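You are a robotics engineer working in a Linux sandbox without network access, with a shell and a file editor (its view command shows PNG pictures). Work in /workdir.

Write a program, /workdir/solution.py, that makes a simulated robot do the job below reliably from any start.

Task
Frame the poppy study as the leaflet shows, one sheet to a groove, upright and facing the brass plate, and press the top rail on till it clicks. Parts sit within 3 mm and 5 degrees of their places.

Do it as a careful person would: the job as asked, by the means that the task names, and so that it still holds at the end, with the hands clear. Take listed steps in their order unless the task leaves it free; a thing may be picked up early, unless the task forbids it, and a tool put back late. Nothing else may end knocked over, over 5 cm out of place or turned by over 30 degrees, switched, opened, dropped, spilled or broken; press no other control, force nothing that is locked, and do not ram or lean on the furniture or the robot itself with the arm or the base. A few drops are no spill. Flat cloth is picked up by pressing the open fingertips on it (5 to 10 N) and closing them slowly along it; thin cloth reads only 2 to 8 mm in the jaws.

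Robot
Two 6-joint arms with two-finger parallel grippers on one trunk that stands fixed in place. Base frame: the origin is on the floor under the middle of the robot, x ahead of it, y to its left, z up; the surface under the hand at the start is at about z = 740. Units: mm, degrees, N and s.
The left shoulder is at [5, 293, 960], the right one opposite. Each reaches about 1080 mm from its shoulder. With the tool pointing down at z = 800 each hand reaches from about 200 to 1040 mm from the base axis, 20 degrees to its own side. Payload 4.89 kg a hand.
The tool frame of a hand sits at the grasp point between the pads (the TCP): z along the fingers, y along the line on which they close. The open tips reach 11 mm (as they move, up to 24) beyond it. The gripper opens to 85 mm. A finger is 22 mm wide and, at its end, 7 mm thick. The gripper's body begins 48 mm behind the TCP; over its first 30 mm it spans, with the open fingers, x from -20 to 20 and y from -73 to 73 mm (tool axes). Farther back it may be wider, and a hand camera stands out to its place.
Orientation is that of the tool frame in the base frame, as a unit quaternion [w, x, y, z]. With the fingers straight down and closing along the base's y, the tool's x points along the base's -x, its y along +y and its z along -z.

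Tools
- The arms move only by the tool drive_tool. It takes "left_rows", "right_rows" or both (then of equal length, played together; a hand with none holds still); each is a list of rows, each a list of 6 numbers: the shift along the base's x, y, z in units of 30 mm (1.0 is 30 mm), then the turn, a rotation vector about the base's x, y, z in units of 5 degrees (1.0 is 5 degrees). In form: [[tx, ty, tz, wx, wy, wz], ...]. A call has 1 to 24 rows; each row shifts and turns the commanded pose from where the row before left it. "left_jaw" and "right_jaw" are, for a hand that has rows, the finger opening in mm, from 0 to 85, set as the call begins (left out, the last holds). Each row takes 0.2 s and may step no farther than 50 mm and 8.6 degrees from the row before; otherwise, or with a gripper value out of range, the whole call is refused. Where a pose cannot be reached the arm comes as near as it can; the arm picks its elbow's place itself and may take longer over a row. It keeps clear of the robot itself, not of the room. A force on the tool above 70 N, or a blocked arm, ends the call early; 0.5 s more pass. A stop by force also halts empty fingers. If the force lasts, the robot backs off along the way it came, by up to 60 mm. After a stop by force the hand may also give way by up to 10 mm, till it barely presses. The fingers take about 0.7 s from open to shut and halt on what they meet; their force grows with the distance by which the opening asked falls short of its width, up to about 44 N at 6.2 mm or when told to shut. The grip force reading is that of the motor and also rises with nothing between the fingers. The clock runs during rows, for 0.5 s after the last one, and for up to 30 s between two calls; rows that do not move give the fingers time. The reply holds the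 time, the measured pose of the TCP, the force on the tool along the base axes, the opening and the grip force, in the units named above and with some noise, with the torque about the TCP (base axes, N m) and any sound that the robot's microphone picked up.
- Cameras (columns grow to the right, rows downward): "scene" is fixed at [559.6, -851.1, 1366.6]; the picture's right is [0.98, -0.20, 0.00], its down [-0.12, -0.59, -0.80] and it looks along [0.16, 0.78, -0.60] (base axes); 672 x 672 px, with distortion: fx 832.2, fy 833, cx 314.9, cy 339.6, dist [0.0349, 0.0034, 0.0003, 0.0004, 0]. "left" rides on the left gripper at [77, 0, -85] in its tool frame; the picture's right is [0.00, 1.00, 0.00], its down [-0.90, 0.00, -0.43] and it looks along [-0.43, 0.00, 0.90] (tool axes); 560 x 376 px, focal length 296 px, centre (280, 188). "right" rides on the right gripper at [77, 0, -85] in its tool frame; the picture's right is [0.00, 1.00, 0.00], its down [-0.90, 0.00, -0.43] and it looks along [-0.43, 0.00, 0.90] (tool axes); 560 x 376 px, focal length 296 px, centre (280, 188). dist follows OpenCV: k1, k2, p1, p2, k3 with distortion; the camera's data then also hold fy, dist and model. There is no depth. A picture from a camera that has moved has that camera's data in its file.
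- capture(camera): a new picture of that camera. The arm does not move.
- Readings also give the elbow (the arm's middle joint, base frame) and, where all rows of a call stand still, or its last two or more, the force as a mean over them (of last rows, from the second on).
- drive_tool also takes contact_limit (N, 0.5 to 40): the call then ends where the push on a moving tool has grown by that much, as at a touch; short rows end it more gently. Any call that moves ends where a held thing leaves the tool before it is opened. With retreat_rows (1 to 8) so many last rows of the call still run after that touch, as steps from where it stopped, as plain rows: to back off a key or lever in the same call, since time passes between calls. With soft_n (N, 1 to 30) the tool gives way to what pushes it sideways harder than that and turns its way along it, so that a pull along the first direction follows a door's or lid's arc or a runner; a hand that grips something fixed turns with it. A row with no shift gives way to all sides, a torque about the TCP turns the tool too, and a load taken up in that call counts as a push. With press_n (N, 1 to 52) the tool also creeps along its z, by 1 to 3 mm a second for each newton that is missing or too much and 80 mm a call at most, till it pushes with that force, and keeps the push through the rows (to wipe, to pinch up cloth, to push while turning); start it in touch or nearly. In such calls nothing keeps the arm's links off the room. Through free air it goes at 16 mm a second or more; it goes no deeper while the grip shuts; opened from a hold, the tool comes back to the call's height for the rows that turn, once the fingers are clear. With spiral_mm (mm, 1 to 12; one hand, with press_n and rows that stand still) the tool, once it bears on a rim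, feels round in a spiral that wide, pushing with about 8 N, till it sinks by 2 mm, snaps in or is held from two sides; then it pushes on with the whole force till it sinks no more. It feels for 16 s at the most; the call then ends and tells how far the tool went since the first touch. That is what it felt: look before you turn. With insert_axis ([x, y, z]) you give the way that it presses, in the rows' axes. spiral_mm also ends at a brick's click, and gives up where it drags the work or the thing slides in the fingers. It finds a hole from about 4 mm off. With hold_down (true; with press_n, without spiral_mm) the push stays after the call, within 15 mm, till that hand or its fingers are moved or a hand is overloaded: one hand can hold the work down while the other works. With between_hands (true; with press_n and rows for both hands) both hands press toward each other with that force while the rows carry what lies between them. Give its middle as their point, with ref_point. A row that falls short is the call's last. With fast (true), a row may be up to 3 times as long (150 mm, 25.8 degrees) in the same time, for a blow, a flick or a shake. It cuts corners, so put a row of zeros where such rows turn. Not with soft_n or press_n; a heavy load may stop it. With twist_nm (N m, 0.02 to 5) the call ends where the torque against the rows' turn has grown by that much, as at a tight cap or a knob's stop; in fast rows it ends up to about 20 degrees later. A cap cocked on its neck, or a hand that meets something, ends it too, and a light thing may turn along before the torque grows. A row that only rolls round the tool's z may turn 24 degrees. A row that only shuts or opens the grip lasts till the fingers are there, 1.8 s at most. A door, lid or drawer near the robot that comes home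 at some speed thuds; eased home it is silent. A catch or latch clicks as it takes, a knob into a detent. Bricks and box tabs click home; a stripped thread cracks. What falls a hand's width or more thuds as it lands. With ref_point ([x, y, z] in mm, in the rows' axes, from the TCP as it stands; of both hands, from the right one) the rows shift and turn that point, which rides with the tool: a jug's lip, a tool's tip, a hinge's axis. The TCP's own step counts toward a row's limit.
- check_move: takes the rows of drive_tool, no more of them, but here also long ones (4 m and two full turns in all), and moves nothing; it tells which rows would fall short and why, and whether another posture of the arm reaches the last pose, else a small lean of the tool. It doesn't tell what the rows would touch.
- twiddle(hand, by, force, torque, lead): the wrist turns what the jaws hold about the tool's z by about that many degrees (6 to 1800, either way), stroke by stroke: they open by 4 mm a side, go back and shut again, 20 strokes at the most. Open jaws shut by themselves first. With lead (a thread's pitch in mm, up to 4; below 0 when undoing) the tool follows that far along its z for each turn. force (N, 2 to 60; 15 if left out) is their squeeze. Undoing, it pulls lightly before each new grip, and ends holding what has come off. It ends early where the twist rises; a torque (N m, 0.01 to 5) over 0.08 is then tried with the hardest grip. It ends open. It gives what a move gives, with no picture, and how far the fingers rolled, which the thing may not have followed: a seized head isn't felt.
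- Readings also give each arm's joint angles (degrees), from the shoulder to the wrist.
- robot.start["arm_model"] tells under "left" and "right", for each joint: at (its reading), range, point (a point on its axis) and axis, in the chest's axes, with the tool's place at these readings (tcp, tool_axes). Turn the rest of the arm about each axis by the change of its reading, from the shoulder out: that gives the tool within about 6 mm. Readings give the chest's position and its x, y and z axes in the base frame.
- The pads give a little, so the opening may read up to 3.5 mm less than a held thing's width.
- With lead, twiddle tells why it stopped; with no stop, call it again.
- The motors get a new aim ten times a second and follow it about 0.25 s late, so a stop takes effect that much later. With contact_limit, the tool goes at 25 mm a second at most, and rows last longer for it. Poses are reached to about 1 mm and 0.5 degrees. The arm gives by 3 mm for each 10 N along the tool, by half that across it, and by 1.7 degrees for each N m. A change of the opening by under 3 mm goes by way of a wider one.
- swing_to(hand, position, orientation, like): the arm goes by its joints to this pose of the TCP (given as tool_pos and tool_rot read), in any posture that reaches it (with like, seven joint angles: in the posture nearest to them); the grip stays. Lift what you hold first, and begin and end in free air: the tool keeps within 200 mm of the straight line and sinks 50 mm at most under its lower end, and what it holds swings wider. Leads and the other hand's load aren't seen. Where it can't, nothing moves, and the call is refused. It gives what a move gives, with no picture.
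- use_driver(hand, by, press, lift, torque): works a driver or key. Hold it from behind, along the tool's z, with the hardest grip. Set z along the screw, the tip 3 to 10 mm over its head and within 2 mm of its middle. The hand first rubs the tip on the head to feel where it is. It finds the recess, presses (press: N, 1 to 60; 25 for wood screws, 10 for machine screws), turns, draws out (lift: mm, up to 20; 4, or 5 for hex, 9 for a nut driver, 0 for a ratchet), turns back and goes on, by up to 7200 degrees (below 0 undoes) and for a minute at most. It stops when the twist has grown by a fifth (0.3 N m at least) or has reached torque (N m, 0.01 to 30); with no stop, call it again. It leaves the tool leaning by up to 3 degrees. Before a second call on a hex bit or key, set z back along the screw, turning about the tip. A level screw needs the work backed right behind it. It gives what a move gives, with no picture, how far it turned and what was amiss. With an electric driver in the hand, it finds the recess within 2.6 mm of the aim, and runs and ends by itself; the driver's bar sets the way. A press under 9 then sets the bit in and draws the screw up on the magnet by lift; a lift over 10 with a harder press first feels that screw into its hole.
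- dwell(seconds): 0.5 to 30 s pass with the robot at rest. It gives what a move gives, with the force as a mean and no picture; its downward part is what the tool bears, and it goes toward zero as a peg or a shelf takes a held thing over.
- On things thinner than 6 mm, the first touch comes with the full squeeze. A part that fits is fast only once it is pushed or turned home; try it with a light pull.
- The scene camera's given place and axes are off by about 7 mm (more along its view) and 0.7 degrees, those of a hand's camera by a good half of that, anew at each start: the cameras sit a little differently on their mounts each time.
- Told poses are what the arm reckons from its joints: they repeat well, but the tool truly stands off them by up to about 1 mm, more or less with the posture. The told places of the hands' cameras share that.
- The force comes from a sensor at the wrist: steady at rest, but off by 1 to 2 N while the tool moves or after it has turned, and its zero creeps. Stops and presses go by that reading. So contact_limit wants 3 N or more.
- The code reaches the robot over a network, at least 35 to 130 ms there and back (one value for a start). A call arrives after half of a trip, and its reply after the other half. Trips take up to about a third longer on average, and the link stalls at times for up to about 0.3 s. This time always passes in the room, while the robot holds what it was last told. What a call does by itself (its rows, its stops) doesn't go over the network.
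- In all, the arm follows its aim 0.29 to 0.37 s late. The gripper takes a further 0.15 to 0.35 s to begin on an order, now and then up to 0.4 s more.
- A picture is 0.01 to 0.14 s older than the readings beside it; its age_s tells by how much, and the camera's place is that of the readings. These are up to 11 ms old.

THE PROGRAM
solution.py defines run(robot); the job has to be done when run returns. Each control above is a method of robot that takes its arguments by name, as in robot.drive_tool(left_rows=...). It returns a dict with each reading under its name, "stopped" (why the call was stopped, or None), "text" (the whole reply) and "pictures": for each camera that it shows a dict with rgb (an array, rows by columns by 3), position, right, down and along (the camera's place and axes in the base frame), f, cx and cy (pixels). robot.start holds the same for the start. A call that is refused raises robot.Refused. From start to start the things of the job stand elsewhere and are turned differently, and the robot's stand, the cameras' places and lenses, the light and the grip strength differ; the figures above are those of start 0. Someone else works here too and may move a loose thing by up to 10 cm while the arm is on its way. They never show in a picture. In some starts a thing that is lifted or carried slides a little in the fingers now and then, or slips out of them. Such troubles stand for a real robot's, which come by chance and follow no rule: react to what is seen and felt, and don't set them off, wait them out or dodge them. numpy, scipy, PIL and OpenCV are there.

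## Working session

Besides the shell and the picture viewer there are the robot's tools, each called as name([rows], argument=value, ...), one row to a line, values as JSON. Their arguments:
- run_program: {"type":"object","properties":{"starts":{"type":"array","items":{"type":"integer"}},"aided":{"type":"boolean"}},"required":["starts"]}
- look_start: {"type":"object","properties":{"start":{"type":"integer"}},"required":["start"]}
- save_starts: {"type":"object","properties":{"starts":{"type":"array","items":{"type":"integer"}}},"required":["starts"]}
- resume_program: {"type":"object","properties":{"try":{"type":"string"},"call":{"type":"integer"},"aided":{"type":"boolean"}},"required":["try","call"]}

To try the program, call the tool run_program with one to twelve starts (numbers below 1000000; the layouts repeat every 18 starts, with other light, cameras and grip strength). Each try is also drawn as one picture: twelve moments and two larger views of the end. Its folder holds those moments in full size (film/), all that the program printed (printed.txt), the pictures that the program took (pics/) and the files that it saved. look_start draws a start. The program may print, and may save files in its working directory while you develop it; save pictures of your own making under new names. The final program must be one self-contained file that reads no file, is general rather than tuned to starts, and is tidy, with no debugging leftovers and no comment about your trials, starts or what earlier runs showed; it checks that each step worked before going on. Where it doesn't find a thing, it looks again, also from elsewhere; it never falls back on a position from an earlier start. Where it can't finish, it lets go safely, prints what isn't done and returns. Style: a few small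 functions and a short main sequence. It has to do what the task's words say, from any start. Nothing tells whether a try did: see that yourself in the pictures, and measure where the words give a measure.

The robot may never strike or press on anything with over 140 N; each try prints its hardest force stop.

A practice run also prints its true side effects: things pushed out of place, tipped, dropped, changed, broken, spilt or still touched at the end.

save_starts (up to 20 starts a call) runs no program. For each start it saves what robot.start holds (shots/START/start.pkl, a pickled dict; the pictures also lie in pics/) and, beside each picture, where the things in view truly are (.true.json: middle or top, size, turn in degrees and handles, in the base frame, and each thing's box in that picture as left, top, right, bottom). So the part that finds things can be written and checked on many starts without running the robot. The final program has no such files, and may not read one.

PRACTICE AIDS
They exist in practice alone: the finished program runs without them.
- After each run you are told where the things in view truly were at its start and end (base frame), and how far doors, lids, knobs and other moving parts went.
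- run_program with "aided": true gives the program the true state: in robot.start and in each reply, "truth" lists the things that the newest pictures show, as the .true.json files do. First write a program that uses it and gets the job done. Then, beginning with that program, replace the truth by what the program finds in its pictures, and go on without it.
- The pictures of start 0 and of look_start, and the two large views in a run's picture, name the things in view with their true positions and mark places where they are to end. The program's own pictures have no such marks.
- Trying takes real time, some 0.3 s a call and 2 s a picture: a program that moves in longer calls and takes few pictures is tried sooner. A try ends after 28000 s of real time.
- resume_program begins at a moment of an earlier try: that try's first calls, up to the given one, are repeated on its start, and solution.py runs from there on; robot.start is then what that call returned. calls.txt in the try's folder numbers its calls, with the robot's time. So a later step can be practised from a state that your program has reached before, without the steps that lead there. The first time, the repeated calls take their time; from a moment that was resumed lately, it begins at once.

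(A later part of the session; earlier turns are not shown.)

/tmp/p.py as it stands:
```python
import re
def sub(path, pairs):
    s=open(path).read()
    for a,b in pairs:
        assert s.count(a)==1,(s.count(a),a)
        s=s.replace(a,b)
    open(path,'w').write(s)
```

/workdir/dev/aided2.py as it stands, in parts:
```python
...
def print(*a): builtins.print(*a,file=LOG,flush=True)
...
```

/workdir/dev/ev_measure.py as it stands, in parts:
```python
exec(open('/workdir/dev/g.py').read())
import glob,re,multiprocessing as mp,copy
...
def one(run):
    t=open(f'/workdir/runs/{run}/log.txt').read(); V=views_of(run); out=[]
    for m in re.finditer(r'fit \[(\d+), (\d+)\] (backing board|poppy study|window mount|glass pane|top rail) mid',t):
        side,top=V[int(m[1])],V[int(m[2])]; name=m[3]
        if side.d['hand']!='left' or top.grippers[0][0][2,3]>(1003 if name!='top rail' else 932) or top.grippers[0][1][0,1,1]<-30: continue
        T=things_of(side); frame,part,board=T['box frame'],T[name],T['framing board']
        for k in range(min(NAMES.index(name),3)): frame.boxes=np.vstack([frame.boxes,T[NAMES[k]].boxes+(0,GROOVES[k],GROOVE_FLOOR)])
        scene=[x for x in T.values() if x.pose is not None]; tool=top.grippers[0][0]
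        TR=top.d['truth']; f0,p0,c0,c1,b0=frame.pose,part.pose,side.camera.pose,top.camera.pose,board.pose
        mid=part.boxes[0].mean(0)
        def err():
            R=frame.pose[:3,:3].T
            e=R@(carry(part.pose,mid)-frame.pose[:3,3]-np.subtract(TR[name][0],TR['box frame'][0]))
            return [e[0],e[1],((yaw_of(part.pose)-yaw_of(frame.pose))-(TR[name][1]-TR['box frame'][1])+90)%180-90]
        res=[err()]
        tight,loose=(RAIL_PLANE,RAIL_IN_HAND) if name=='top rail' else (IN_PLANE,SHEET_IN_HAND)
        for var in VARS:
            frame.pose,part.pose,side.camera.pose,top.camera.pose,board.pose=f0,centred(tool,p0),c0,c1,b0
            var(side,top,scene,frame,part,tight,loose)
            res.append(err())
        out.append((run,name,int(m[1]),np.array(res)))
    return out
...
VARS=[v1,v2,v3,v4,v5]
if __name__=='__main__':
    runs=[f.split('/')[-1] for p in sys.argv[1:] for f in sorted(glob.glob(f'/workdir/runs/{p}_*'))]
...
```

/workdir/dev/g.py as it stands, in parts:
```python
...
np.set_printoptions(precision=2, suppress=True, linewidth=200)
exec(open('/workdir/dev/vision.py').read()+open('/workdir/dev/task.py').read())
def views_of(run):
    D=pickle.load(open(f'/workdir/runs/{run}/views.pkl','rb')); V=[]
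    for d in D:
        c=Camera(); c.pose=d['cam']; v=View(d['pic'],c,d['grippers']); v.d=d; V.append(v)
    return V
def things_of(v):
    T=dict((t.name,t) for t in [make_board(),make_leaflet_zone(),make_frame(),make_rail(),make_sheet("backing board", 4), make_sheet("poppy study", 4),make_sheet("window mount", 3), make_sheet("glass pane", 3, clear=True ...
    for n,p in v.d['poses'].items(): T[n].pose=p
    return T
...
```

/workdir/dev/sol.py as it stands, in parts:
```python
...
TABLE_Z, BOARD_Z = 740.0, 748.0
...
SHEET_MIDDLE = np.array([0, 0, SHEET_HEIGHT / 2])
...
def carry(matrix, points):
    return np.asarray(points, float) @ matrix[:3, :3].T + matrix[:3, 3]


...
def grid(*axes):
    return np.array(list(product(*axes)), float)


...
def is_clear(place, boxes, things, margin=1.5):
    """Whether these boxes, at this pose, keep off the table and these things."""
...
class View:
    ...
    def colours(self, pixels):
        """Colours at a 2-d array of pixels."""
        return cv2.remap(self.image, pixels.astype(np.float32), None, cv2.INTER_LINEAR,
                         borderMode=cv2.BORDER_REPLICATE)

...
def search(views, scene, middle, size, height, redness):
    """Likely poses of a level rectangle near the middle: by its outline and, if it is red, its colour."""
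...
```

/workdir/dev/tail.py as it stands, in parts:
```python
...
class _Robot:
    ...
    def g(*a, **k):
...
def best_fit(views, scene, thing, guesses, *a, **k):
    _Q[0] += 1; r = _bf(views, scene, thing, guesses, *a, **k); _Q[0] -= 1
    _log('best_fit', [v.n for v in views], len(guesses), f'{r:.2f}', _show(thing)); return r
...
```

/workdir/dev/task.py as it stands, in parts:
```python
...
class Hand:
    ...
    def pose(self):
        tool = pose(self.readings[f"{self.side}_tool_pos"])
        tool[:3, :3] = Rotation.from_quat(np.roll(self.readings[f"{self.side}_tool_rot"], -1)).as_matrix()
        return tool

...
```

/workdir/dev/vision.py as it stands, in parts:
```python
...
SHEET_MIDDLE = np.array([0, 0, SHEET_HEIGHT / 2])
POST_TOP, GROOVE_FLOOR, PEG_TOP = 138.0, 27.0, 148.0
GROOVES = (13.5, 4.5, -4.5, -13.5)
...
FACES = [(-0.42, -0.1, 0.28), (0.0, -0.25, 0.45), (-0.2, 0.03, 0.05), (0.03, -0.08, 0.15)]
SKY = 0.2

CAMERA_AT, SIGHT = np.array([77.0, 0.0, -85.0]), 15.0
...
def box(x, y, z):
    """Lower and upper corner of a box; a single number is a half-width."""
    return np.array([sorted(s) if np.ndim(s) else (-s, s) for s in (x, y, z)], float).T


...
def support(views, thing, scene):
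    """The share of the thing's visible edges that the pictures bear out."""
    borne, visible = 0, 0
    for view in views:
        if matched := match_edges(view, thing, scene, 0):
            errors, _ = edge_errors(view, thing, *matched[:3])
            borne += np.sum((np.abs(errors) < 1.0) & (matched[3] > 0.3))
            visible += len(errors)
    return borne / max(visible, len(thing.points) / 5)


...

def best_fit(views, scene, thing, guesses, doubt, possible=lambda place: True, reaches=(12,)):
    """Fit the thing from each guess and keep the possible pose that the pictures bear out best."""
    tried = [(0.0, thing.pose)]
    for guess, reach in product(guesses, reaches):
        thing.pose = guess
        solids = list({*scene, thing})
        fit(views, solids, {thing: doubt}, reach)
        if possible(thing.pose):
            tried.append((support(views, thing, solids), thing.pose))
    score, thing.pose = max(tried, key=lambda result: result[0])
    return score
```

View /workdir/v/a.png

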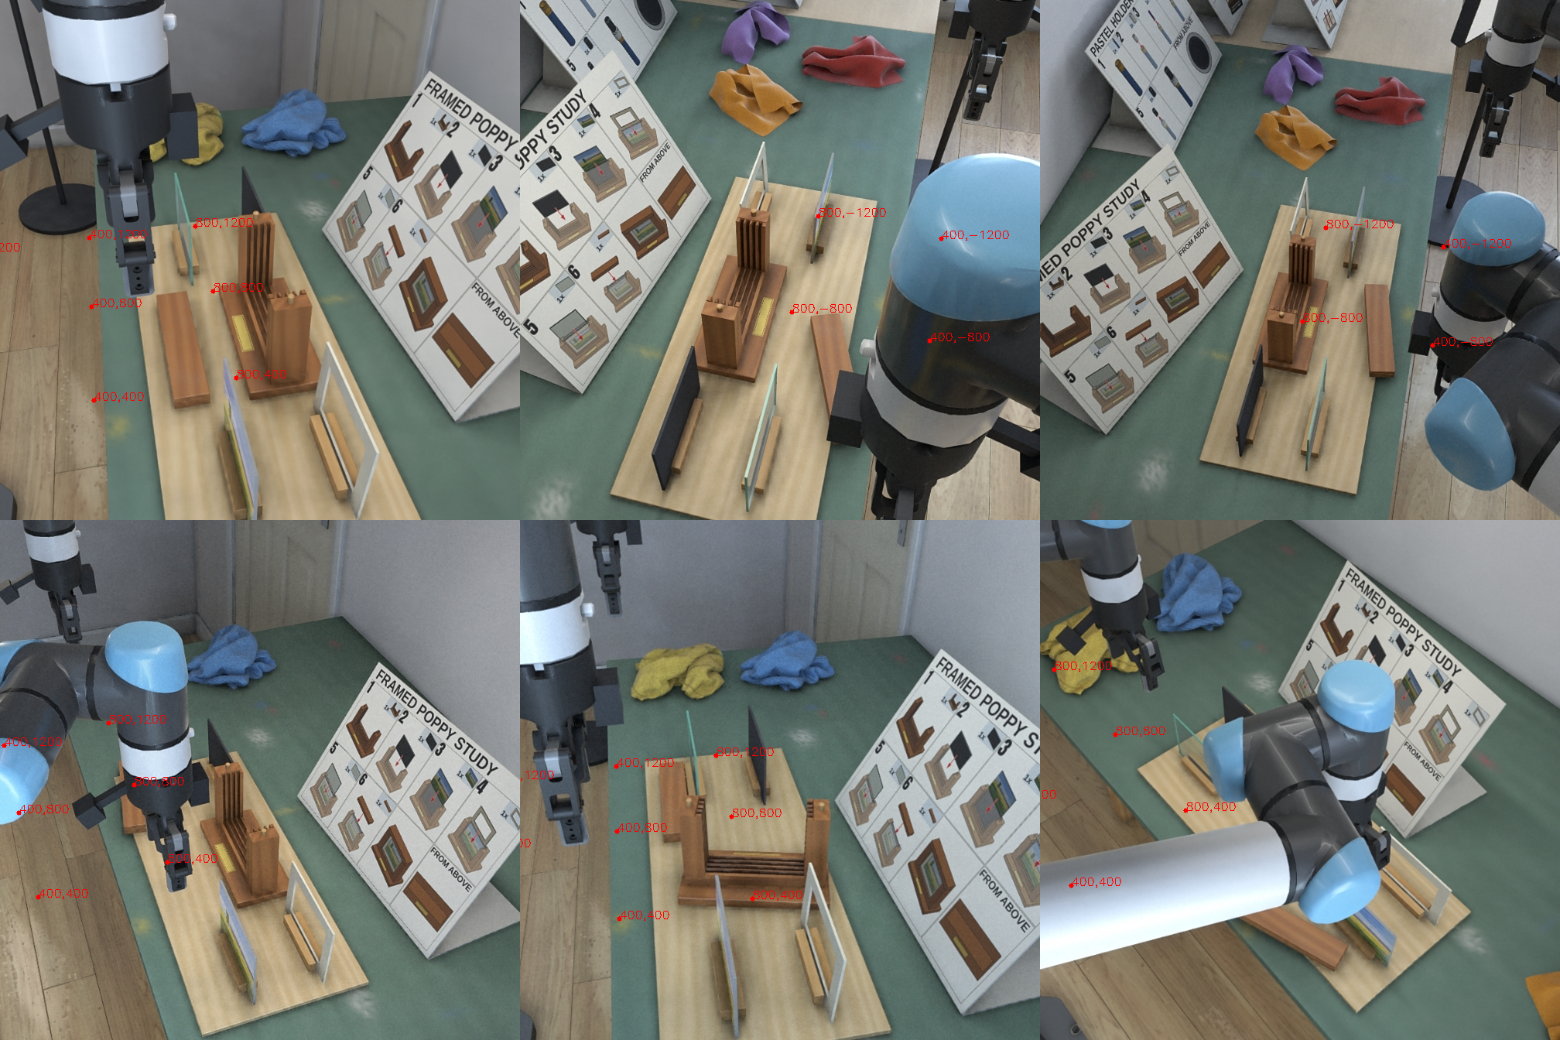

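run_program(starts=[12,13,14,15,16,17,18,19,20,21,23,27], aided=true)

```text
start 12: the program ran to its end; ended at 119 s after 67 calls; force stops 0; side effects: none; picture: runs/046_start12/film.png
truly, at the start (base frame, mm): box frame middle [774.0, -234.0, 822.0], turned -88.0 degrees; glass pane middle [682.0, -32.0, 803.0], turned -88.0 degrees; window mount middle [810.0, -438.0, 803.0], turned -88.0 degrees; poppy study middle [697.0, -442.0, 803.0], turned -88.0 degrees; backing board middle [792.0, -28.0, 803.0], turned -88.0 degrees; top rail middle [599.0, -250.0, 757.0], turned -74.0 degrees; framing board middle [734.0, -235.0, 753.0], turned -88.0 degrees
truly, at the end (base frame, mm): box frame middle [774.0, -234.0, 822.0], turned -88.0 degrees; glass pane middle [682.0, -32.0, 803.0], turned -88.0 degrees; window mount middle [810.0, -438.0, 803.0], turned -88.0 degrees; poppy study middle [641.0, -428.0, 758.0], turned -88.0 degrees; backing board middle [788.0, -233.0, 830.0], turned -88.0 degrees; top rail middle [599.0, -250.0, 757.0], turned -74.0 degrees; framing board middle [734.0, -235.0, 753.0], turned -88.0 degrees
Stopped: SHOTS. Not fitted: poppy study, window mount, glass pane, top rail.

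start 13: the program ran to its end; ended at 63 s after 37 calls; force stops 0; side effects: none; picture: runs/046_start13/film.png
truly, at the start (base frame, mm): box frame middle [722.0, -250.0, 822.0], turned -90.0 degrees; glass pane middle [637.0, -45.0, 803.0], turned -90.0 degrees; window mount middle [751.0, -455.0, 803.0], turned -90.0 degrees; poppy study middle [637.0, -455.0, 803.0], turned -90.0 degrees; backing board middle [747.0, -45.0, 803.0], turned -90.0 degrees; top rail middle [557.0, -383.0, 757.0], turned 109.0 degrees; framing board middle [682.0, -250.0, 753.0], turned -90.0 degrees
truly, at the end (base frame, mm): box frame middle [722.0, -250.0, 822.0], turned -90.0 degrees; glass pane middle [637.0, -45.0, 803.0], turned -90.0 degrees; window mount middle [751.0, -455.0, 803.0], turned -90.0 degrees; poppy study middle [637.0, -455.0, 803.0], turned -90.0 degrees; backing board middle [744.0, -45.0, 803.0], turned -90.0 degrees; top rail middle [557.0, -383.0, 757.0], turned 109.0 degrees; framing board middle [682.0, -250.0, 753.0], turned -90.0 degrees
Stopped: SHOTS. Not fitted: backing board, poppy study, window mount, glass pane, top rail.

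start 14: the program ran to its end; ended at 117 s after 63 calls; force stops 0; side effects: none; picture: runs/046_start14/film.png
truly, at the start (base frame, mm): box frame middle [722.0, -200.0, 822.0], turned -90.0 degrees; glass pane middle [637.0, 5.0, 803.0], turned -90.0 degrees; window mount middle [751.0, -405.0, 803.0], turned -90.0 degrees; poppy study middle [637.0, -405.0, 803.0], turned -90.0 degrees; backing board middle [747.0, 5.0, 803.0], turned -90.0 degrees; top rail middle [574.0, -221.0, 757.0], turned 57.0 degrees; framing board middle [682.0, -200.0, 753.0], turned -90.0 degrees
truly, at the end (base frame, mm): box frame middle [722.0, -200.0, 822.0], turned -90.0 degrees; glass pane middle [637.0, 5.0, 803.0], turned -90.0 degrees; window mount middle [751.0, -405.0, 803.0], turned -90.0 degrees; poppy study middle [701.0, -219.0, 912.0], turned -90.0 degrees; backing board middle [736.0, -200.0, 830.0], turned -90.0 degrees; top rail middle [574.0, -221.0, 757.0], turned 57.0 degrees; framing board middle [682.0, -200.0, 753.0], turned -90.0 degrees; frame leaflet middle [990.0, -302.0, 873.0], turned -96.0 degrees
Stopped: SHOTS. Not fitted: poppy study, window mount, glass pane, top rail.

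start 15: the program ran to its end; ended at 191 s after 110 calls; force stops 0; side effects: none; picture: runs/046_start15/film.png
truly, at the start (base frame, mm): box frame middle [770.0, -236.0, 822.0], turned -88.0 degrees; glass pane middle [678.0, -35.0, 803.0], turned -88.0 degrees; window mount middle [806.0, -440.0, 803.0], turned -88.0 degrees; poppy study middle [693.0, -444.0, 803.0], turned -88.0 degrees; backing board middle [788.0, -30.0, 803.0], turned -88.0 degrees; top rail middle [630.0, -323.0, 757.0], turned 86.0 degrees; framing board middle [730.0, -238.0, 753.0], turned -88.0 degrees
truly, at the end (base frame, mm): box frame middle [770.0, -236.0, 822.0], turned -88.0 degrees; glass pane middle [678.0, -35.0, 803.0], turned -88.0 degrees; window mount middle [661.0, -306.0, 766.0], turned -92.0 degrees; poppy study middle [775.0, -235.0, 830.0], turned -88.0 degrees; backing board middle [783.0, -235.0, 830.0], turned -88.0 degrees; top rail middle [630.0, -323.0, 757.0], turned 86.0 degrees; framing board middle [730.0, -238.0, 753.0], turned -88.0 degrees; frame leaflet middle [1030.0, -251.0, 873.0], turned -89.0 degrees
Stopped: SHOTS. Not fitted: window mount, glass pane, top rail.

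start 16: the program ran to its end; ended at 216 s after 121 calls; force stops 0; side effects: none; picture: runs/046_start16/film.png
truly, at the start (base frame, mm): box frame middle [725.0, -235.0, 822.0], turned -88.0 degrees; glass pane middle [634.0, -32.0, 803.0], turned -88.0 degrees; window mount middle [759.0, -439.0, 803.0], turned -88.0 degrees; poppy study middle [645.0, -442.0, 803.0], turned -88.0 degrees; backing board middle [744.0, -29.0, 803.0], turned -88.0 degrees; top rail middle [605.0, -238.0, 757.0], turned -88.0 degrees; framing board middle [685.0, -236.0, 753.0], turned -88.0 degrees
truly, at the end (base frame, mm): box frame middle [725.0, -235.0, 822.0], turned -88.0 degrees; glass pane middle [634.0, -32.0, 803.0], turned -89.0 degrees; window mount middle [720.0, -235.0, 830.0], turned -88.0 degrees; poppy study middle [729.0, -235.0, 830.0], turned -88.0 degrees; backing board middle [738.0, -234.0, 830.0], turned -88.0 degrees; top rail middle [605.0, -238.0, 757.0], turned -88.0 degrees; framing board middle [685.0, -236.0, 753.0], turned -88.0 degrees
Stopped: SHOTS. Not fitted: glass pane, top rail.

start 17: the program ran to its end; ended at 164 s after 91 calls; force stops 0; side effects: none; picture: runs/046_start17/film.png
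truly, at the start (base frame, mm): box frame middle [706.0, -384.0, 822.0], turned -15.0 degrees; glass pane middle [632.0, -151.0, 803.0], turned -88.0 degrees; window mount middle [758.0, -557.0, 803.0], turned -88.0 degrees; poppy study middle [645.0, -561.0, 803.0], turned -88.0 degrees; backing board middle [742.0, -147.0, 803.0], turned -88.0 degrees; top rail middle [537.0, -436.0, 755.0], turned 84.0 degrees; framing board middle [683.0, -354.0, 753.0], turned -88.0 degrees
truly, at the end (base frame, mm): box frame middle [706.0, -385.0, 822.0], turned -15.0 degrees; glass pane middle [632.0, -151.0, 803.0], turned -88.0 degrees; window mount middle [763.0, -497.0, 773.0], turned -35.0 degrees; poppy study middle [708.0, -380.0, 830.0], turned -15.0 degrees; backing board middle [710.0, -372.0, 830.0], turned -15.0 degrees; top rail middle [537.0, -436.0, 755.0], turned 84.0 degrees; framing board middle [683.0, -354.0, 753.0], turned -88.0 degrees; frame leaflet middle [953.0, -470.0, 873.0], turned -92.0 degrees
Stopped: SHOTS. Not fitted: window mount, glass pane, top rail.

start 18: the program ran to its end; ended at 213 s after 120 calls; force stops 0; side effects: none; picture: runs/046_start18/film.png
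truly, at the start (base frame, mm): box frame middle [722.0, -228.0, 822.0], turned -89.0 degrees; glass pane middle [634.0, -24.0, 803.0], turned -89.0 degrees; window mount middle [753.0, -433.0, 803.0], turned -89.0 degrees; poppy study middle [640.0, -434.0, 803.0], turned -89.0 degrees; backing board middle [744.0, -23.0, 803.0], turned -89.0 degrees; top rail middle [602.0, -230.0, 757.0], turned -89.0 degrees; framing board middle [682.0, -229.0, 753.0], turned -89.0 degrees; yellow painting shirt middle [671.0, 385.0, 764.0], its own corners (two of the hem, then the upper outer ends) [[647.0, 412.0, 741.0], [634.0, 364.0, 742.0], [696.0, 294.0, 741.0], [576.0, 463.0, 743.0]], the middle of its top edge [674.0, 426.0, 741.0], 25% lying open
truly, at the end (base frame, mm): box frame middle [722.0, -228.0, 822.0], turned -89.0 degrees; glass pane middle [660.0, -99.0, 803.0], turned -89.0 degrees; window mount middle [718.0, -228.0, 830.0], turned -89.0 degrees; poppy study middle [726.0, -229.0, 830.0], turned -89.0 degrees; backing board middle [735.0, -228.0, 830.0], turned -89.0 degrees; top rail middle [602.0, -230.0, 757.0], turned -89.0 degrees; framing board middle [682.0, -229.0, 753.0], turned -89.0 degrees
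Stopped: SHOTS. Not fitted: glass pane, top rail.

start 19: the program ran to its end; ended at 116 s after 65 calls; force stops 0; side effects: none; picture: runs/046_start19/film.png
truly, at the start (base frame, mm): box frame middle [724.0, -197.0, 822.0], turned -85.0 degrees; glass pane middle [620.0, -1.0, 803.0], turned -85.0 degrees; window mount middle [772.0, -398.0, 803.0], turned -85.0 degrees; poppy study middle [659.0, -409.0, 803.0], turned -85.0 degrees; backing board middle [730.0, 10.0, 803.0], turned -85.0 degrees; top rail middle [541.0, -205.0, 755.0], turned 92.0 degrees; framing board middle [684.0, -200.0, 753.0], turned -85.0 degrees
truly, at the end (base frame, mm): box frame middle [724.0, -197.0, 822.0], turned -85.0 degrees; glass pane middle [620.0, -1.0, 803.0], turned -85.0 degrees; window mount middle [772.0, -398.0, 803.0], turned -85.0 degrees; poppy study middle [599.0, -416.0, 756.0], turned -84.0 degrees; backing board middle [738.0, -196.0, 830.0], turned -85.0 degrees; top rail middle [541.0, -205.0, 755.0], turned 92.0 degrees; framing board middle [684.0, -200.0, 753.0], turned -85.0 degrees; frame leaflet middle [997.0, -252.0, 873.0], turned -89.0 degrees
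Stopped: SHOTS. Not fitted: poppy study, window mount, glass pane, top rail.

start 20: the program ran to its end; ended at 62 s after 37 calls; force stops 0; side effects: none; picture: runs/046_start20/film.png
truly, at the start (base frame, mm): box frame middle [767.0, -309.0, 822.0], turned -91.0 degrees; glass pane middle [686.0, -103.0, 803.0], turned -91.0 degrees; window mount middle [793.0, -514.0, 803.0], turned -91.0 degrees; poppy study middle [679.0, -513.0, 803.0], turned -91.0 degrees; backing board middle [796.0, -104.0, 803.0], turned -91.0 degrees; top rail middle [624.0, -83.0, 757.0], turned 79.0 degrees; yellow painting shirt middle [721.0, 335.0, 764.0], its own corners (two of the hem, then the upper outer ends) [[697.0, 362.0, 741.0], [684.0, 315.0, 742.0], [746.0, 244.0, 741.0], [626.0, 413.0, 743.0]], the middle of its top edge [724.0, 376.0, 741.0], 25% lying open
truly, at the end (base frame, mm): box frame middle [767.0, -309.0, 822.0], turned -91.0 degrees; glass pane middle [686.0, -103.0, 803.0], turned -91.0 degrees; window mount middle [793.0, -514.0, 803.0], turned -91.0 degrees; poppy study middle [679.0, -513.0, 803.0], turned -91.0 degrees; backing board middle [857.0, -151.0, 758.0], turned -21.0 degrees; top rail middle [624.0, -83.0, 757.0], turned 79.0 degrees; framing board middle [727.0, -308.0, 753.0], turned -91.0 degrees; frame leaflet middle [1037.0, -386.0, 873.0], turned -86.0 degrees
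Stopped: SHOTS. Not fitted: backing board, poppy study, window mount, glass pane, top rail.

start 21: the program ran to its end; ended at 229 s after 120 calls; force stops 0; side effects: none; picture: runs/046_start21/film.png
truly, at the start (base frame, mm): box frame middle [722.0, -250.0, 822.0], turned -90.0 degrees; glass pane middle [637.0, -45.0, 803.0], turned -90.0 degrees; window mount middle [751.0, -455.0, 803.0], turned -90.0 degrees; poppy study middle [637.0, -455.0, 803.0], turned -90.0 degrees; backing board middle [747.0, -45.0, 803.0], turned -90.0 degrees; top rail middle [585.0, -265.0, 757.0], turned -61.0 degrees; framing board middle [682.0, -250.0, 753.0], turned -90.0 degrees
truly, at the end (base frame, mm): box frame middle [722.0, -250.0, 822.0], turned -90.0 degrees; glass pane middle [694.0, -204.0, 818.0], turned -90.0 degrees; window mount middle [717.0, -250.0, 830.0], turned -90.0 degrees; poppy study middle [727.0, -249.0, 830.0], turned -90.0 degrees; backing board middle [735.0, -250.0, 830.0], turned -90.0 degrees; top rail middle [585.0, -265.0, 757.0], turned -61.0 degrees; framing board middle [682.0, -250.0, 753.0], turned -90.0 degrees; frame leaflet middle [972.0, -361.0, 873.0], turned -91.0 degrees
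Stopped: SHOTS. Not fitted: glass pane, top rail.

start 23: the program ran to its end; ended at 112 s after 63 calls; force stops 0; side effects: none; picture: runs/046_start23/film.png
truly, at the start (base frame, mm): box frame middle [704.0, -253.0, 822.0], turned 165.0 degrees; glass pane middle [647.0, -3.0, 803.0], turned -91.0 degrees; window mount middle [750.0, -415.0, 803.0], turned -91.0 degrees; poppy study middle [637.0, -413.0, 803.0], turned -91.0 degrees; backing board middle [757.0, -5.0, 803.0], turned -91.0 degrees; top rail middle [607.0, -45.0, 757.0], turned 88.0 degrees; framing board middle [687.0, -209.0, 753.0], turned -91.0 degrees
truly, at the end (base frame, mm): box frame middle [704.0, -253.0, 822.0], turned 165.0 degrees; glass pane middle [647.0, -3.0, 803.0], turned -91.0 degrees; window mount middle [751.0, -415.0, 803.0], turned -91.0 degrees; poppy study middle [577.0, -411.0, 757.0], turned -91.0 degrees; backing board middle [701.0, -266.0, 830.0], turned 165.0 degrees; top rail middle [607.0, -45.0, 757.0], turned 88.0 degrees; framing board middle [687.0, -209.0, 753.0], turned -91.0 degrees; frame leaflet middle [983.0, -293.0, 873.0], turned -87.0 degrees; yellow painting shirt middle [671.0, 435.0, 764.0], its own corners (two of the hem, then the upper outer ends) [[647.0, 462.0, 741.0], [634.0, 414.0, 742.0], [696.0, 344.0, 741.0], [576.0, 513.0, 743.0]], the middle of its top edge [674.0, 476.0, 741.0], 25% lying open
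Stopped: SHOTS. Not fitted: poppy study, window mount, glass pane, top rail.

start 27: the program ran to its end; ended at 81 s after 47 calls; force stops 0; side effects: none; picture: runs/046_start27/film.png
truly, at the start (base frame, mm): box frame middle [797.0, -268.0, 822.0], turned 90.0 degrees; glass pane middle [648.0, -51.0, 803.0], turned -90.0 degrees; window mount middle [763.0, -461.0, 803.0], turned -90.0 degrees; poppy study middle [649.0, -461.0, 803.0], turned -90.0 degrees; backing board middle [758.0, -51.0, 803.0], turned -90.0 degrees; top rail middle [579.0, -196.0, 757.0], turned 100.0 degrees; yellow painting shirt middle [671.0, 385.0, 764.0], its own corners (two of the hem, then the upper outer ends) [[647.0, 412.0, 741.0], [634.0, 364.0, 742.0], [696.0, 294.0, 741.0], [576.0, 463.0, 743.0]], the middle of its top edge [674.0, 426.0, 741.0], 25% lying open; framing board middle [693.0, -256.0, 753.0], turned -90.0 degrees
truly, at the end (base frame, mm): box frame middle [797.0, -268.0, 822.0], turned 90.0 degrees; glass pane middle [648.0, -51.0, 803.0], turned -90.0 degrees; window mount middle [763.0, -461.0, 803.0], turned -90.0 degrees; poppy study middle [649.0, -461.0, 803.0], turned -90.0 degrees; backing board middle [616.0, -229.0, 767.0], turned 156.0 degrees; top rail middle [579.0, -196.0, 757.0], turned 100.0 degrees; framing board middle [693.0, -256.0, 753.0], turned -90.0 degrees
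Stopped: SHOTS. Not fitted: backing board, poppy study, window mount, glass pane, top rail.
```

```bash
cd /workdir && cat > /tmp/n.py <<'E'
exec(open('/workdir/dev/g.py').read())
import time, re, os, glob
WAYS = 12
P = dict(sig=0.8, k=0.06, cosw=0.8, N=400000, reaches=((20000, 14), (3000, 9), (400, 5), (60, 3)), w=2, seed=0, show=0)
P.update(eval('dict(%s)' % os.environ.get('P', '')))
def edge_field(image):
    dy, dx = np.gradient(cv2.GaussianBlur(np.log(image + 20), (0, 0), P['sig']), axis=(0, 1))
    power = ((dy - 1j * dx) ** 2).sum(2)[..., None]
    along = np.cos(np.angle(power) - 2 * np.pi * np.arange(WAYS) / WAYS) > P['cosw']
    return np.float32(along * np.abs(power) / (np.abs(power) + P['k'] ** 2))

def widened(field, reach):
    for step in range(reach):
        field = np.maximum(field, cv2.dilate(field, cv2.getStructuringElement(step % 2, (3, 3))) - 0.8 / reach)
    return field

def new_edges(view, before):
    rows, columns = view.image.shape[:2]
    rays = np.c_[(grid(range(rows), range(columns))[:, ::-1] - view.centre) / view.f, np.ones(rows * columns)]
    old = before.colours(before.pixels(carry(view.pose, 400 * rays)).reshape(rows, columns, 2))
    return np.maximum(edge_field(view.image) - cv2.dilate(edge_field(old), np.ones((P['w']*2+1,)*2)), 0)

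def outline_score(view, field, corners):
    pixels = view.pixels(corners.reshape(-1, 3)).reshape(-1, 4, 2).astype(np.float32)
    sides = np.roll(pixels, 1, 1) - pixels
    way = np.rint(np.arctan2(sides[..., 1], sides[..., 0]) * WAYS / np.pi).astype(int) % WAYS
    score = 0
    for share in (0.07, 0.36, 0.64, 0.93):
        column, row = np.moveaxis(np.rint(pixels + share * sides).astype(int), 2, 0)
        seen = (row >= 0) & (row < field.shape[0]) & (column >= 0) & (column < field.shape[1])
        score += (seen * field[row * seen, column * seen, way]).sum(1)
    return score / 16

OUT = np.array([(-75, 0, -55), (75, 0, -55), (75, 0, 55), (-75, 0, 55)])
def search_any(views, raw, middle, radius=260):
    N = P['N']; rng = np.random.default_rng(P['seed'])
    turns = Rotation.random(N, rng).as_matrix()
    height = TABLE_Z + (OUT @ turns[:, 2].T).max(0) + rng.exponential(25, N)
    shifts = np.c_[middle + rng.normal(0, (80, 120), (N, 2)), height]
    def score(shifts, turns):
        corners = shifts[:, None] + OUT @ turns.transpose(0, 2, 1)
        return sum(outline_score(view, field, corners) for view, field in zip(views, fields))
    for count, reach in P['reaches']:
        fields = [widened(f, reach) for f in raw]
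        scores = score(shifts, turns)
        keep = np.argsort(-scores)[:count]
        shifts, turns, scores = shifts[keep], turns[keep], scores[keep]
        for _ in range(int(6 * (20000 / count) ** 0.5)):
            new = (shifts + rng.normal(0, reach / 2, (count, 3)), Rotation.from_rotvec(rng.normal(0, reach / 150, (count, 3))).as_matrix() @ turns)
            tried = score(*new)
            better = tried > scores
            shifts[better], turns[better], scores[better] = new[0][better], new[1][better], tried[better]
    out = []
    for k in np.argsort(-scores):
        if all(np.linalg.norm(shifts[k] - carry(p, SHEET_MIDDLE)) > 6 for p, _ in out):
            p = pose(shifts[k]); p[:3, :3] = turns[k]
            out.append((p @ pose(-SHEET_MIDDLE), scores[k] / len(views)))
    return out[:10]

def case(run):
    m = re.search(r'SHOTS \[(.*)\] (\d+) (.*)', open(f'/workdir/runs/{run}/log.txt').read())
    V = views_of(run); n = int(m[2]); views = V[n:n+4]; before = [V[k] for k in eval(m[1])]
    for b in before: b.camera = views[0].camera
    return views, before, things_of(views[0]), m[3], views[-1].d['truth'][m[3]]
RUNS = sorted(r.split('/')[-1] for r in glob.glob('/workdir/runs/046_*'))
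if __name__ == '__main__':
  ims=[]
  for run in RUNS[int(sys.argv[1])::2]:
    views, before, T, name, truth = case(run); sh = T[name]
    scene = [t for t in T.values() if t.pose is not None and t is not sh]
    t0 = time.time()
    raw = [new_edges(v, b) for v, b in zip(views, before)]
    found = search_any(views, raw, sh.pose[:2, 3])
    s = best_fit(views, scene, sh, [p for p, _ in found], (5, 5, 5, 4, 4, 4), lambda p: is_clear(p, sh.boxes, scene, -5), reaches=(4,))
    print(run[4:], name[:5], 't', round(time.time() - t0, 1), ' '.join(f'{s:.2f}@{int(np.linalg.norm(carry(p, SHEET_MIDDLE) - truth[0]))}' for p, s in found[:6]),
      '| fit', round(s, 2), int(np.linalg.norm(carry(sh.pose, SHEET_MIDDLE)-truth[0])), 'tilt', np.degrees(np.arccos(abs(sh.pose[2, 2]))).round(), truth[2])
    ims.append(np.hstack([cv2.resize(np.uint8(255*r.max(2)),None,fx=.6,fy=.6) for r in raw]))
  cv2.imwrite(f'/workdir/v/n{sys.argv[1]}.png',np.vstack(ims))
E
(python3 /tmp/n.py 0 > /tmp/o1 & python3 /tmp/n.py 1 > /tmp/o2; wait); cat /tmp/o1 /tmp/o2
```

```text
start12 poppy t 4.7 0.40@276 0.38@282 0.38@2 0.38@280 0.37@275 0.37@284 | fit 1.0 2 tilt 76.0 104
start14 poppy t 4.4 0.43@1 0.39@83 0.39@57 0.39@44 0.38@61 0.38@96 | fit 0.91 0 tilt 52.0 52
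start16 glass t 6.4 0.38@243 0.37@237 0.37@273 0.36@228 0.36@145 0.35@234 | fit 0.56 233 tilt 78.0 0
start18 glass t 4.9 0.39@2 0.39@3 0.36@163 0.36@161 0.35@179 0.34@154 | fit 0.92 1 tilt 0.0 0
start20 backi t 3.6 0.54@2 0.52@3 0.52@8 | fit 0.0 235 tilt 0.0 90
start23 poppy t 4.2 0.28@161 0.27@254 0.26@152 0.26@3 0.26@103 0.26@164 | fit 0.93 1 tilt 76.0 104
start13 backi t 4.4 0.29@66 0.29@53 0.28@48 0.27@55 0.27@50 0.27@58 | fit 0.44 57 tilt 87.0 3
start15 windo t 3.7 0.46@13 0.45@10 0.44@36 0.42@3 0.41@197 0.41@177 | fit 0.57 195 tilt 90.0 107
start17 windo t 6.0 0.62@3 0.54@4 0.50@7 0.50@8 0.47@7 0.46@12 | fit 0.77 1 tilt 83.0 97
start19 poppy t 3.8 0.36@1 0.30@108 0.29@109 0.29@117 0.29@106 0.29@81 | fit 0.92 0 tilt 76.0 104
start21 glass t 4.3 0.42@4 0.42@90 0.40@102 0.40@89 0.40@105 0.40@47 | fit 0.91 2 tilt 0.0 0
start27 backi t 4.7 0.60@2 0.54@10 0.53@4 0.50@13 0.47@20 0.47@20 | fit 0.98 1 tilt 84.0 84
```

View /workdir/v/n1.png

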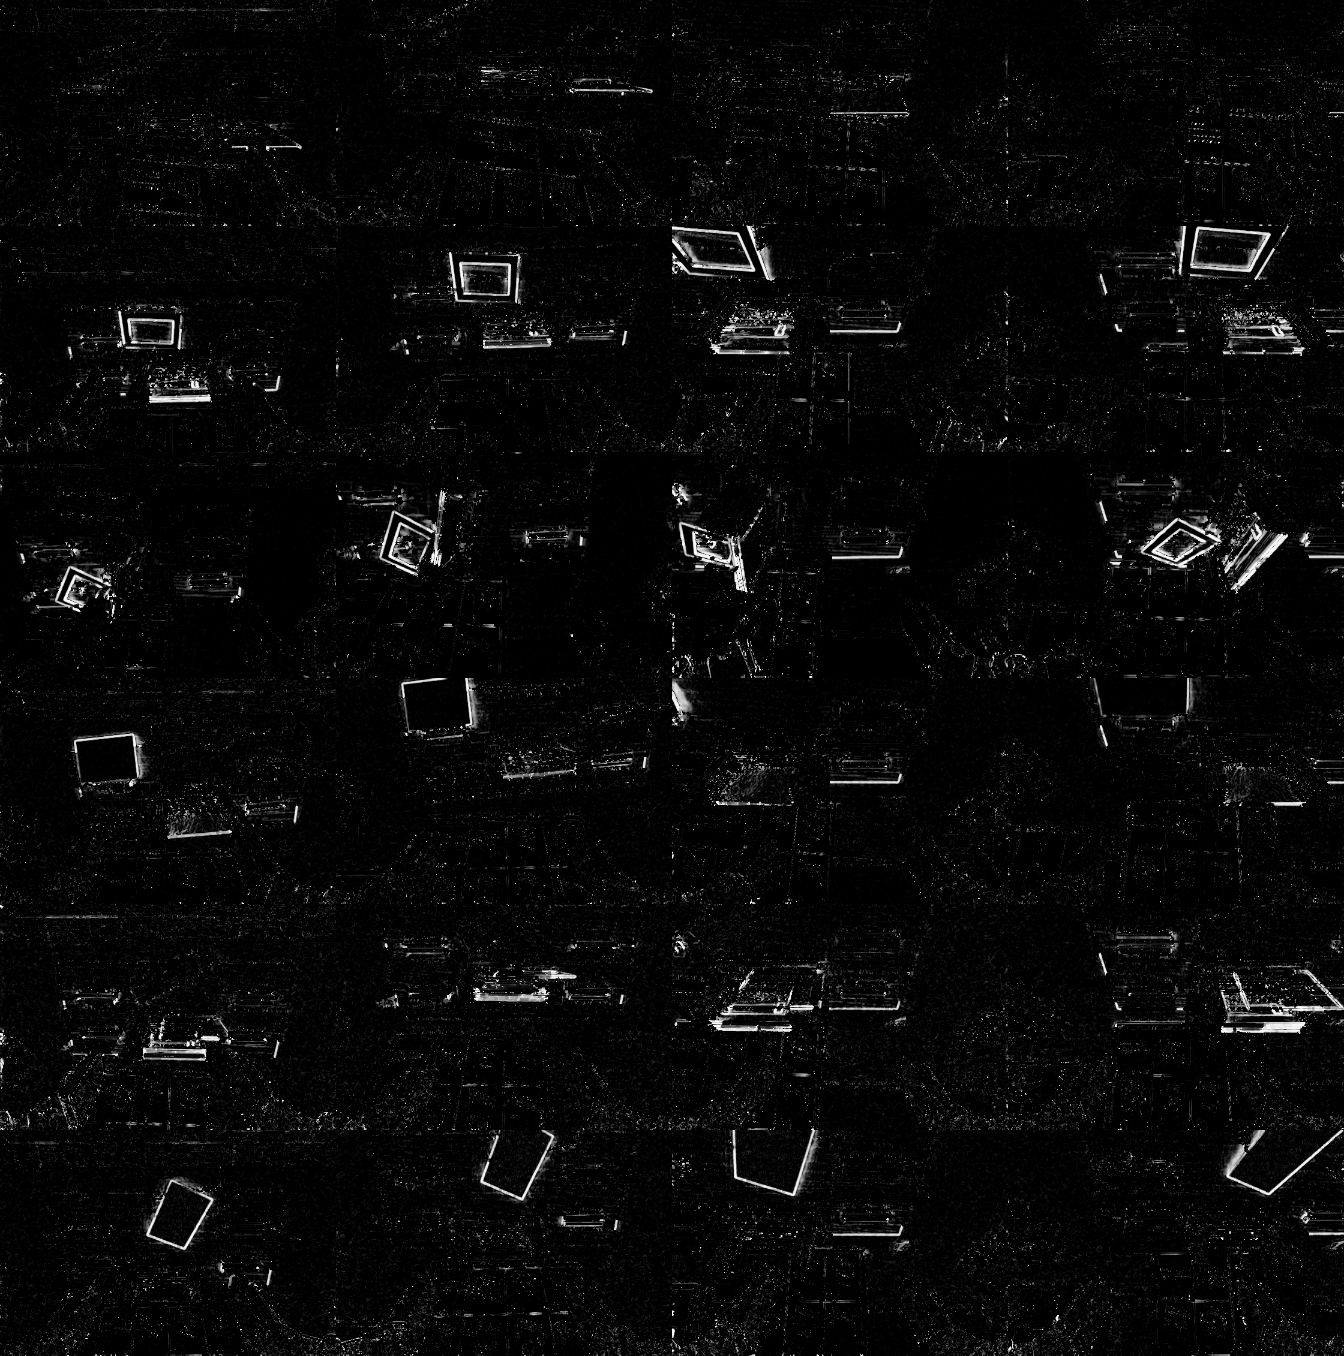

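```bash
cd /workdir && cat > /tmp/e.py <<'E'
exec(open('/tmp/p.py').read())
sub('dev/vision.py',[('''def best_fit(views''','''def edge_field(image):
    """How clear an edge each pixel shows, for each of several directions."""
    dy, dx = np.gradient(cv2.GaussianBlur(np.log(image + 20), (0, 0), 0.8), axis=(0, 1))
    power = ((dy - 1j * dx) ** 2).sum(2, keepdims=True)
    along = np.cos(np.angle(power) - 2 * np.pi * np.arange(WAYS) / WAYS) > 0.8
    return np.float32(along * np.abs(power) / (np.abs(power) + 0.004))


def new_edges(view, before):
    """The edges that a picture shows and an earlier one from the same place does not."""
    rows, columns, _ = view.image.shape
    rays = (grid(range(rows), range(columns))[:, ::-1] - view.centre) / view.f
    points = carry(view.pose, 400 * np.c_[rays, np.ones(len(rays))])
    old = before.colours(before.pixels(points).reshape(rows, columns, 2))
    return np.maximum(edge_field(view.image) - cv2.dilate(edge_field(old), np.ones((5, 5))) - 0.2, 0)


def outline_score(view, field, corners):
    """How much of a field's edges lies along each of many outlines, given by their corners."""
    pixels = view.pixels(corners.reshape(-1, 3)).reshape(-1, 4, 2).astype(np.float32)
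    sides = np.roll(pixels, 1, 1) - pixels
    way = np.rint(np.arctan2(sides[..., 1], sides[..., 0]) * WAYS / np.pi).astype(int) % WAYS
    score = 0
    for share in (0.07, 0.36, 0.64, 0.93):
        column, row = np.moveaxis(np.rint(pixels + share * sides).astype(int), 2, 0)
        seen = (row >= 0) & (row < field.shape[0]) & (column >= 0) & (column < field.shape[1])
        score += (seen * field[row * seen, column * seen, way]).sum(1)
    return score


def search_sheet(views, edges, near):
    """Likely poses of a sheet that may stand any way: random ones, sifted and jiggled in turn."""
    def score(shifts, turns):
        corners = shifts[:, None] + SHEET_CORNERS @ turns.transpose(0, 2, 1)
        return sum(outline_score(view, field, corners) for view, field in zip(views, fields))

    rng, count = np.random.default_rng(0), 500_000
    turns = Rotation.random(count, rng).as_matrix()
    heights = TABLE_Z + (SHEET_CORNERS @ turns[:, 2].T).max(0) + rng.exponential(25, count)
    shifts = np.c_[near + rng.normal(0, (80, 120), (count, 2)), heights]
    for count, blur, rounds in ((20_000, 15, 6), (3000, 9, 15), (400, 5, 40), (30, 3, 80)):
        fields = [cv2.blur(cv2.dilate(field, np.ones((blur, blur))), (blur, blur)) for field in edges]
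        scores = score(shifts, turns)
        keep = np.argsort(-scores)[:count]
        shifts, turns, scores = shifts[keep], turns[keep], scores[keep]
        for _ in range(rounds):
            shifted = shifts + rng.normal(0, blur / 2, (count, 3))
            turned = Rotation.from_rotvec(rng.normal(0, blur / 150, (count, 3))).as_matrix() @ turns
            better = (tried := score(shifted, turned)) > scores
            shifts[better], turns[better], scores[better] = shifted[better], turned[better], tried[better]
    turns = Rotation.from_matrix(turns).as_rotvec(degrees=True)
    return [pose(shift, turn) @ pose(-SHEET_MIDDLE) for shift, turn in zip(shifts, turns)]


def best_fit(views'''),
('''POST_TOP, GROOVE''','''SHEET_CORNERS = np.array([(-75, 0, -55), (75, 0, -55), (75, 0, 55), (-75, 0, 55)])
POST_TOP, GROOVE'''),
('''SKY = 0.2
''','''SKY, WAYS = 0.2, 12
''')])
E
python3 /tmp/e.py; cat > /tmp/n2.py <<'E'
src=open('/tmp/n.py').read(); exec(open('/workdir/dev/g.py').read()); import re,glob,time
exec(src[src.index('def case'):src.index('if __name__')])
for run in RUNS[int(sys.argv[1])::2]:
    views, before, T, name, truth = case(run); sh = T[name]
    scene = [t for t in T.values() if t.pose is not None and t is not sh]
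    solid=[t for t in scene if t.name!='leaflet']
    t0 = time.time()
    found = search_sheet(views, list(map(new_edges, views, before)), sh.pose[:2, 3]); t1=time.time()
    d=[int(np.linalg.norm(carry(p, SHEET_MIDDLE) - truth[0])) for p in found]
    s = best_fit(views, scene, sh, found, (5, 5, 5, 4, 4, 4), lambda p: is_clear(p, sh.boxes, solid, -5), reaches=(4,))
    print(run[4:], name[:5], 't', round(t1 - t0, 1), round(time.time()-t1,1), 'hits',sum(x<8 for x in d),d[:5],
      '| fit', round(s, 2), int(np.linalg.norm(carry(sh.pose, SHEET_MIDDLE)-truth[0])), 'tilt', np.degrees(np.arccos(abs(sh.pose[2, 2]))).round(), truth[2])
E
(python3 /tmp/n2.py 0 > /tmp/o1 & python3 /tmp/n2.py 1 > /tmp/o2; wait); cat /tmp/o1 /tmp/o2
```

```text
start12 poppy t 3.8 1.1 hits 12 [286, 276, 272, 310, 275] | fit 1.0 2 tilt 76.0 104
start14 poppy t 4.2 1.6 hits 0 [58, 103, 123, 52, 52] | fit 0.91 0 tilt 52.0 52
start16 glass t 6.7 1.4 hits 0 [224, 219, 243, 235, 234] | fit 0.54 233 tilt 90.0 0
start18 glass t 4.6 1.7 hits 5 [2, 3, 1, 164, 160] | fit 0.91 1 tilt 0.0 0
start20 backi t 4.1 1.5 hits 26 [1, 0, 4, 2, 2] | fit 0.0 235 tilt 0.0 90
start23 poppy t 4.7 1.4 hits 0 [163, 163, 254, 111, 120] | fit 0.39 162 tilt 88.0 104
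start13 backi t 4.1 1.3 hits 3 [65, 59, 46, 48, 38] | fit 0.76 2 tilt 6.0 3
start15 windo t 4.3 1.2 hits 2 [50, 10, 12, 62, 4] | fit 0.67 198 tilt 90.0 107
start17 windo t 6.5 1.5 hits 30 [3, 2, 3, 2, 3] | fit 0.78 1 tilt 83.0 97
start19 poppy t 5.5 1.5 hits 14 [1, 1, 1, 1, 3] | fit 0.94 1 tilt 75.0 104
start21 glass t 3.7 1.5 hits 3 [4, 60, 2, 47, 109] | fit 0.91 2 tilt 0.0 0
start27 backi t 4.7 1.4 hits 28 [0, 1, 2, 3, 1] | fit 0.98 0 tilt 84.0 84
```

```bash
cd /workdir && cat > /tmp/e.py <<'E'
exec(open('/tmp/p.py').read())
sub('dev/vision.py',[
('''    """Likely poses of a sheet that may stand any way: random ones, sifted and jiggled in turn."""''',
 '''    """Likely poses of a sheet that is propped up somehow: random ones, sifted and jiggled in turn."""'''),
('''    rng, count = np.random.default_rng(0), 500_000
    turns = Rotation.random(count, rng).as_matrix()
    heights = TABLE_Z + (SHEET_CORNERS @ turns[:, 2].T).max(0) + rng.exponential(25, count)
''','''    rng, count = np.random.default_rng(0), 600_000
    turns = Rotation.from_euler("ZXY", rng.normal(0, (3, 0.4, 0.6), (count, 3))).as_matrix()
    heights = TABLE_Z + (SHEET_CORNERS @ turns[:, 2].T).max(0) + rng.exponential(45, count)
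''')])
E
python3 /tmp/e.py; cat > /tmp/n2.py <<'E'
src=open('/tmp/n.py').read(); exec(open('/workdir/dev/g.py').read()); import re,glob,time
exec(src[src.index('def case'):src.index('if __name__')])
for run in RUNS[int(sys.argv[1])::2]:
    views, before, T, name, truth = case(run); sh = T[name]
    scene = [t for t in T.values() if t.pose is not None and t is not sh]
    near=sh.pose[:2,3]
    for j in range(3 if run[-2:] in ('14','18','21') else 1):
        t0 = time.time()
        found = search_sheet(views, list(map(new_edges, views, before)), near+(0,30*j)); t1=time.time()
        d=[int(np.linalg.norm(carry(p, SHEET_MIDDLE) - truth[0])) for p in found]
        s = best_fit(views, scene, sh, found, (5, 5, 5, 4, 4, 4), lambda p: is_clear(p, [box(1,1,(54,56))], scene, 6), reaches=(4,))
        print(run[4:], name[:5], 't', round(t1 - t0, 1), round(time.time()-t1,1), 'hits',sum(x<8 for x in d),d[:5],
          '| fit', round(s, 2), int(np.linalg.norm(carry(sh.pose, SHEET_MIDDLE)-truth[0])), 'tilt', np.degrees(np.arccos(abs(sh.pose[2, 2]))).round(), truth[2])
E
(python3 /tmp/n2.py 0 > /tmp/o1 & python3 /tmp/n2.py 1 > /tmp/o2; wait); cat /tmp/o1 /tmp/o2
```

```text
start12 poppy t 8.6 1.3 hits 2 [282, 2, 256, 318, 283] | fit 0.99 2 tilt 76.0 104
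start14 poppy t 4.5 1.4 hits 1 [7, 82, 97, 104, 100] | fit 0.91 0 tilt 52.0 52
start14 poppy t 4.3 1.5 hits 2 [1, 2, 55, 127, 94] | fit 0.91 0 tilt 52.0 52
start14 poppy t 4.3 1.7 hits 0 [119, 113, 81, 136, 111] | fit 0.49 135 tilt 58.0 52
start16 glass t 4.2 1.4 hits 0 [235, 227, 249, 216, 242] | fit 0.75 232 tilt 14.0 0
start18 glass t 4.7 1.6 hits 10 [0, 166, 167, 153, 162] | fit 0.91 1 tilt 0.0 0
start18 glass t 4.4 1.6 hits 10 [169, 165, 0, 162, 2] | fit 0.92 1 tilt 0.0 0
start18 glass t 4.6 1.5 hits 14 [1, 4, 5, 2, 1] | fit 0.92 1 tilt 0.0 0
start20 backi t 3.0 1.5 hits 9 [3, 2, 3, 7, 4] | fit 0.88 1 tilt 90.0 90
start23 poppy t 3.5 1.4 hits 0 [253, 258, 270, 143, 204] | fit 0.42 252 tilt 34.0 104
start13 backi t 8.6 1.3 hits 6 [66, 38, 35, 7, 24] | fit 0.75 2 tilt 6.0 3
start15 windo t 4.5 1.2 hits 0 [16, 13, 178, 190, 177] | fit 0.89 173 tilt 21.0 107
start17 windo t 4.0 1.2 hits 17 [3, 4, 3, 2, 6] | fit 0.77 1 tilt 83.0 97
start19 poppy t 4.0 1.4 hits 1 [1, 123, 118, 129, 121] | fit 0.92 0 tilt 75.0 104
start21 glass t 3.8 1.7 hits 5 [2, 5, 46, 85, 85] | fit 0.92 2 tilt 0.0 0
start21 glass t 4.4 1.9 hits 6 [7, 6, 5, 101, 109] | fit 0.92 2 tilt 0.0 0
start21 glass t 3.9 1.7 hits 9 [6, 46, 3, 4, 54] | fit 0.92 2 tilt 0.0 0
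start27 backi t 6.1 1.5 hits 2 [7, 3, 10, 55, 83] | fit 0.98 1 tilt 84.0 84
```

```bash
cd /workdir && cat > /tmp/e.py <<'E'
exec(open('/tmp/p.py').read())
sub('dev/vision.py',[
('''lies along each of many outlines, given by their corners."""''','''lies along each side of many outlines, given by their corners."""'''),
('''        score += (seen * field[row * seen, column * seen, way]).sum(1)
''','''        score += seen * field[row * seen, column * seen, way]
'''),
('''        return sum(outline_score(view, field, corners) for view, field in zip(views, fields))
''','''        return np.sqrt(sum(outline_score(view, field, corners) for view, field in zip(views, fields))).sum(1)
'''),
('''len(thing.points) / 5)''','''len(views) * len(thing.points) / 5)''')])
E
python3 /tmp/e.py; (python3 /tmp/n2.py 0 > /tmp/o1 & python3 /tmp/n2.py 1 > /tmp/o2; wait); cat /tmp/o1 /tmp/o2
```

```text
start12 poppy t 5.7 1.4 hits 2 [290, 275, 305, 294, 271] | fit 1.0 2 tilt 76.0 104
start14 poppy t 4.5 1.6 hits 3 [57, 0, 61, 97, 83] | fit 0.91 0 tilt 52.0 52
start14 poppy t 6.1 1.6 hits 3 [2, 1, 6, 49, 60] | fit 0.91 0 tilt 52.0 52
start14 poppy t 4.7 1.5 hits 2 [3, 1, 78, 110, 96] | fit 0.91 0 tilt 52.0 52
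start16 glass t 4.1 1.3 hits 0 [245, 230, 232, 220, 236] | fit 0.73 233 tilt 11.0 0
start18 glass t 4.3 1.4 hits 11 [1, 1, 166, 3, 2] | fit 0.92 1 tilt 0.0 0
start18 glass t 3.9 1.4 hits 11 [169, 5, 1, 155, 162] | fit 0.91 1 tilt 0.0 0
start18 glass t 5.4 1.6 hits 17 [2, 1, 1, 0, 2] | fit 0.91 1 tilt 0.0 0
start20 backi t 3.2 1.3 hits 10 [5, 3, 5, 5, 5] | fit 0.88 0 tilt 90.0 90
start23 poppy t 2.7 1.3 hits 0 [253, 161, 118, 151, 159] | fit 0.44 248 tilt 54.0 104
start13 backi t 6.0 1.6 hits 7 [60, 40, 48, 35, 37] | fit 0.73 7 tilt 12.0 3
start15 windo t 4.1 1.5 hits 0 [21, 184, 194, 194, 183] | fit 0.75 19 tilt 71.0 107
start17 windo t 6.3 1.4 hits 10 [2, 6, 5, 4, 3] | fit 0.78 1 tilt 83.0 97
start19 poppy t 4.8 1.2 hits 2 [112, 116, 125, 120, 118] | fit 0.92 0 tilt 76.0 104
start21 glass t 4.4 1.6 hits 3 [115, 52, 44, 3, 42] | fit 0.92 2 tilt 0.0 0
start21 glass t 4.2 1.6 hits 4 [47, 5, 53, 48, 86] | fit 0.91 2 tilt 0.0 0
start21 glass t 3.8 1.4 hits 5 [113, 88, 43, 56, 4] | fit 0.92 2 tilt 0.0 0
start27 backi t 6.1 1.5 hits 4 [5, 15, 5, 1, 8] | fit 0.98 0 tilt 84.0 84
```

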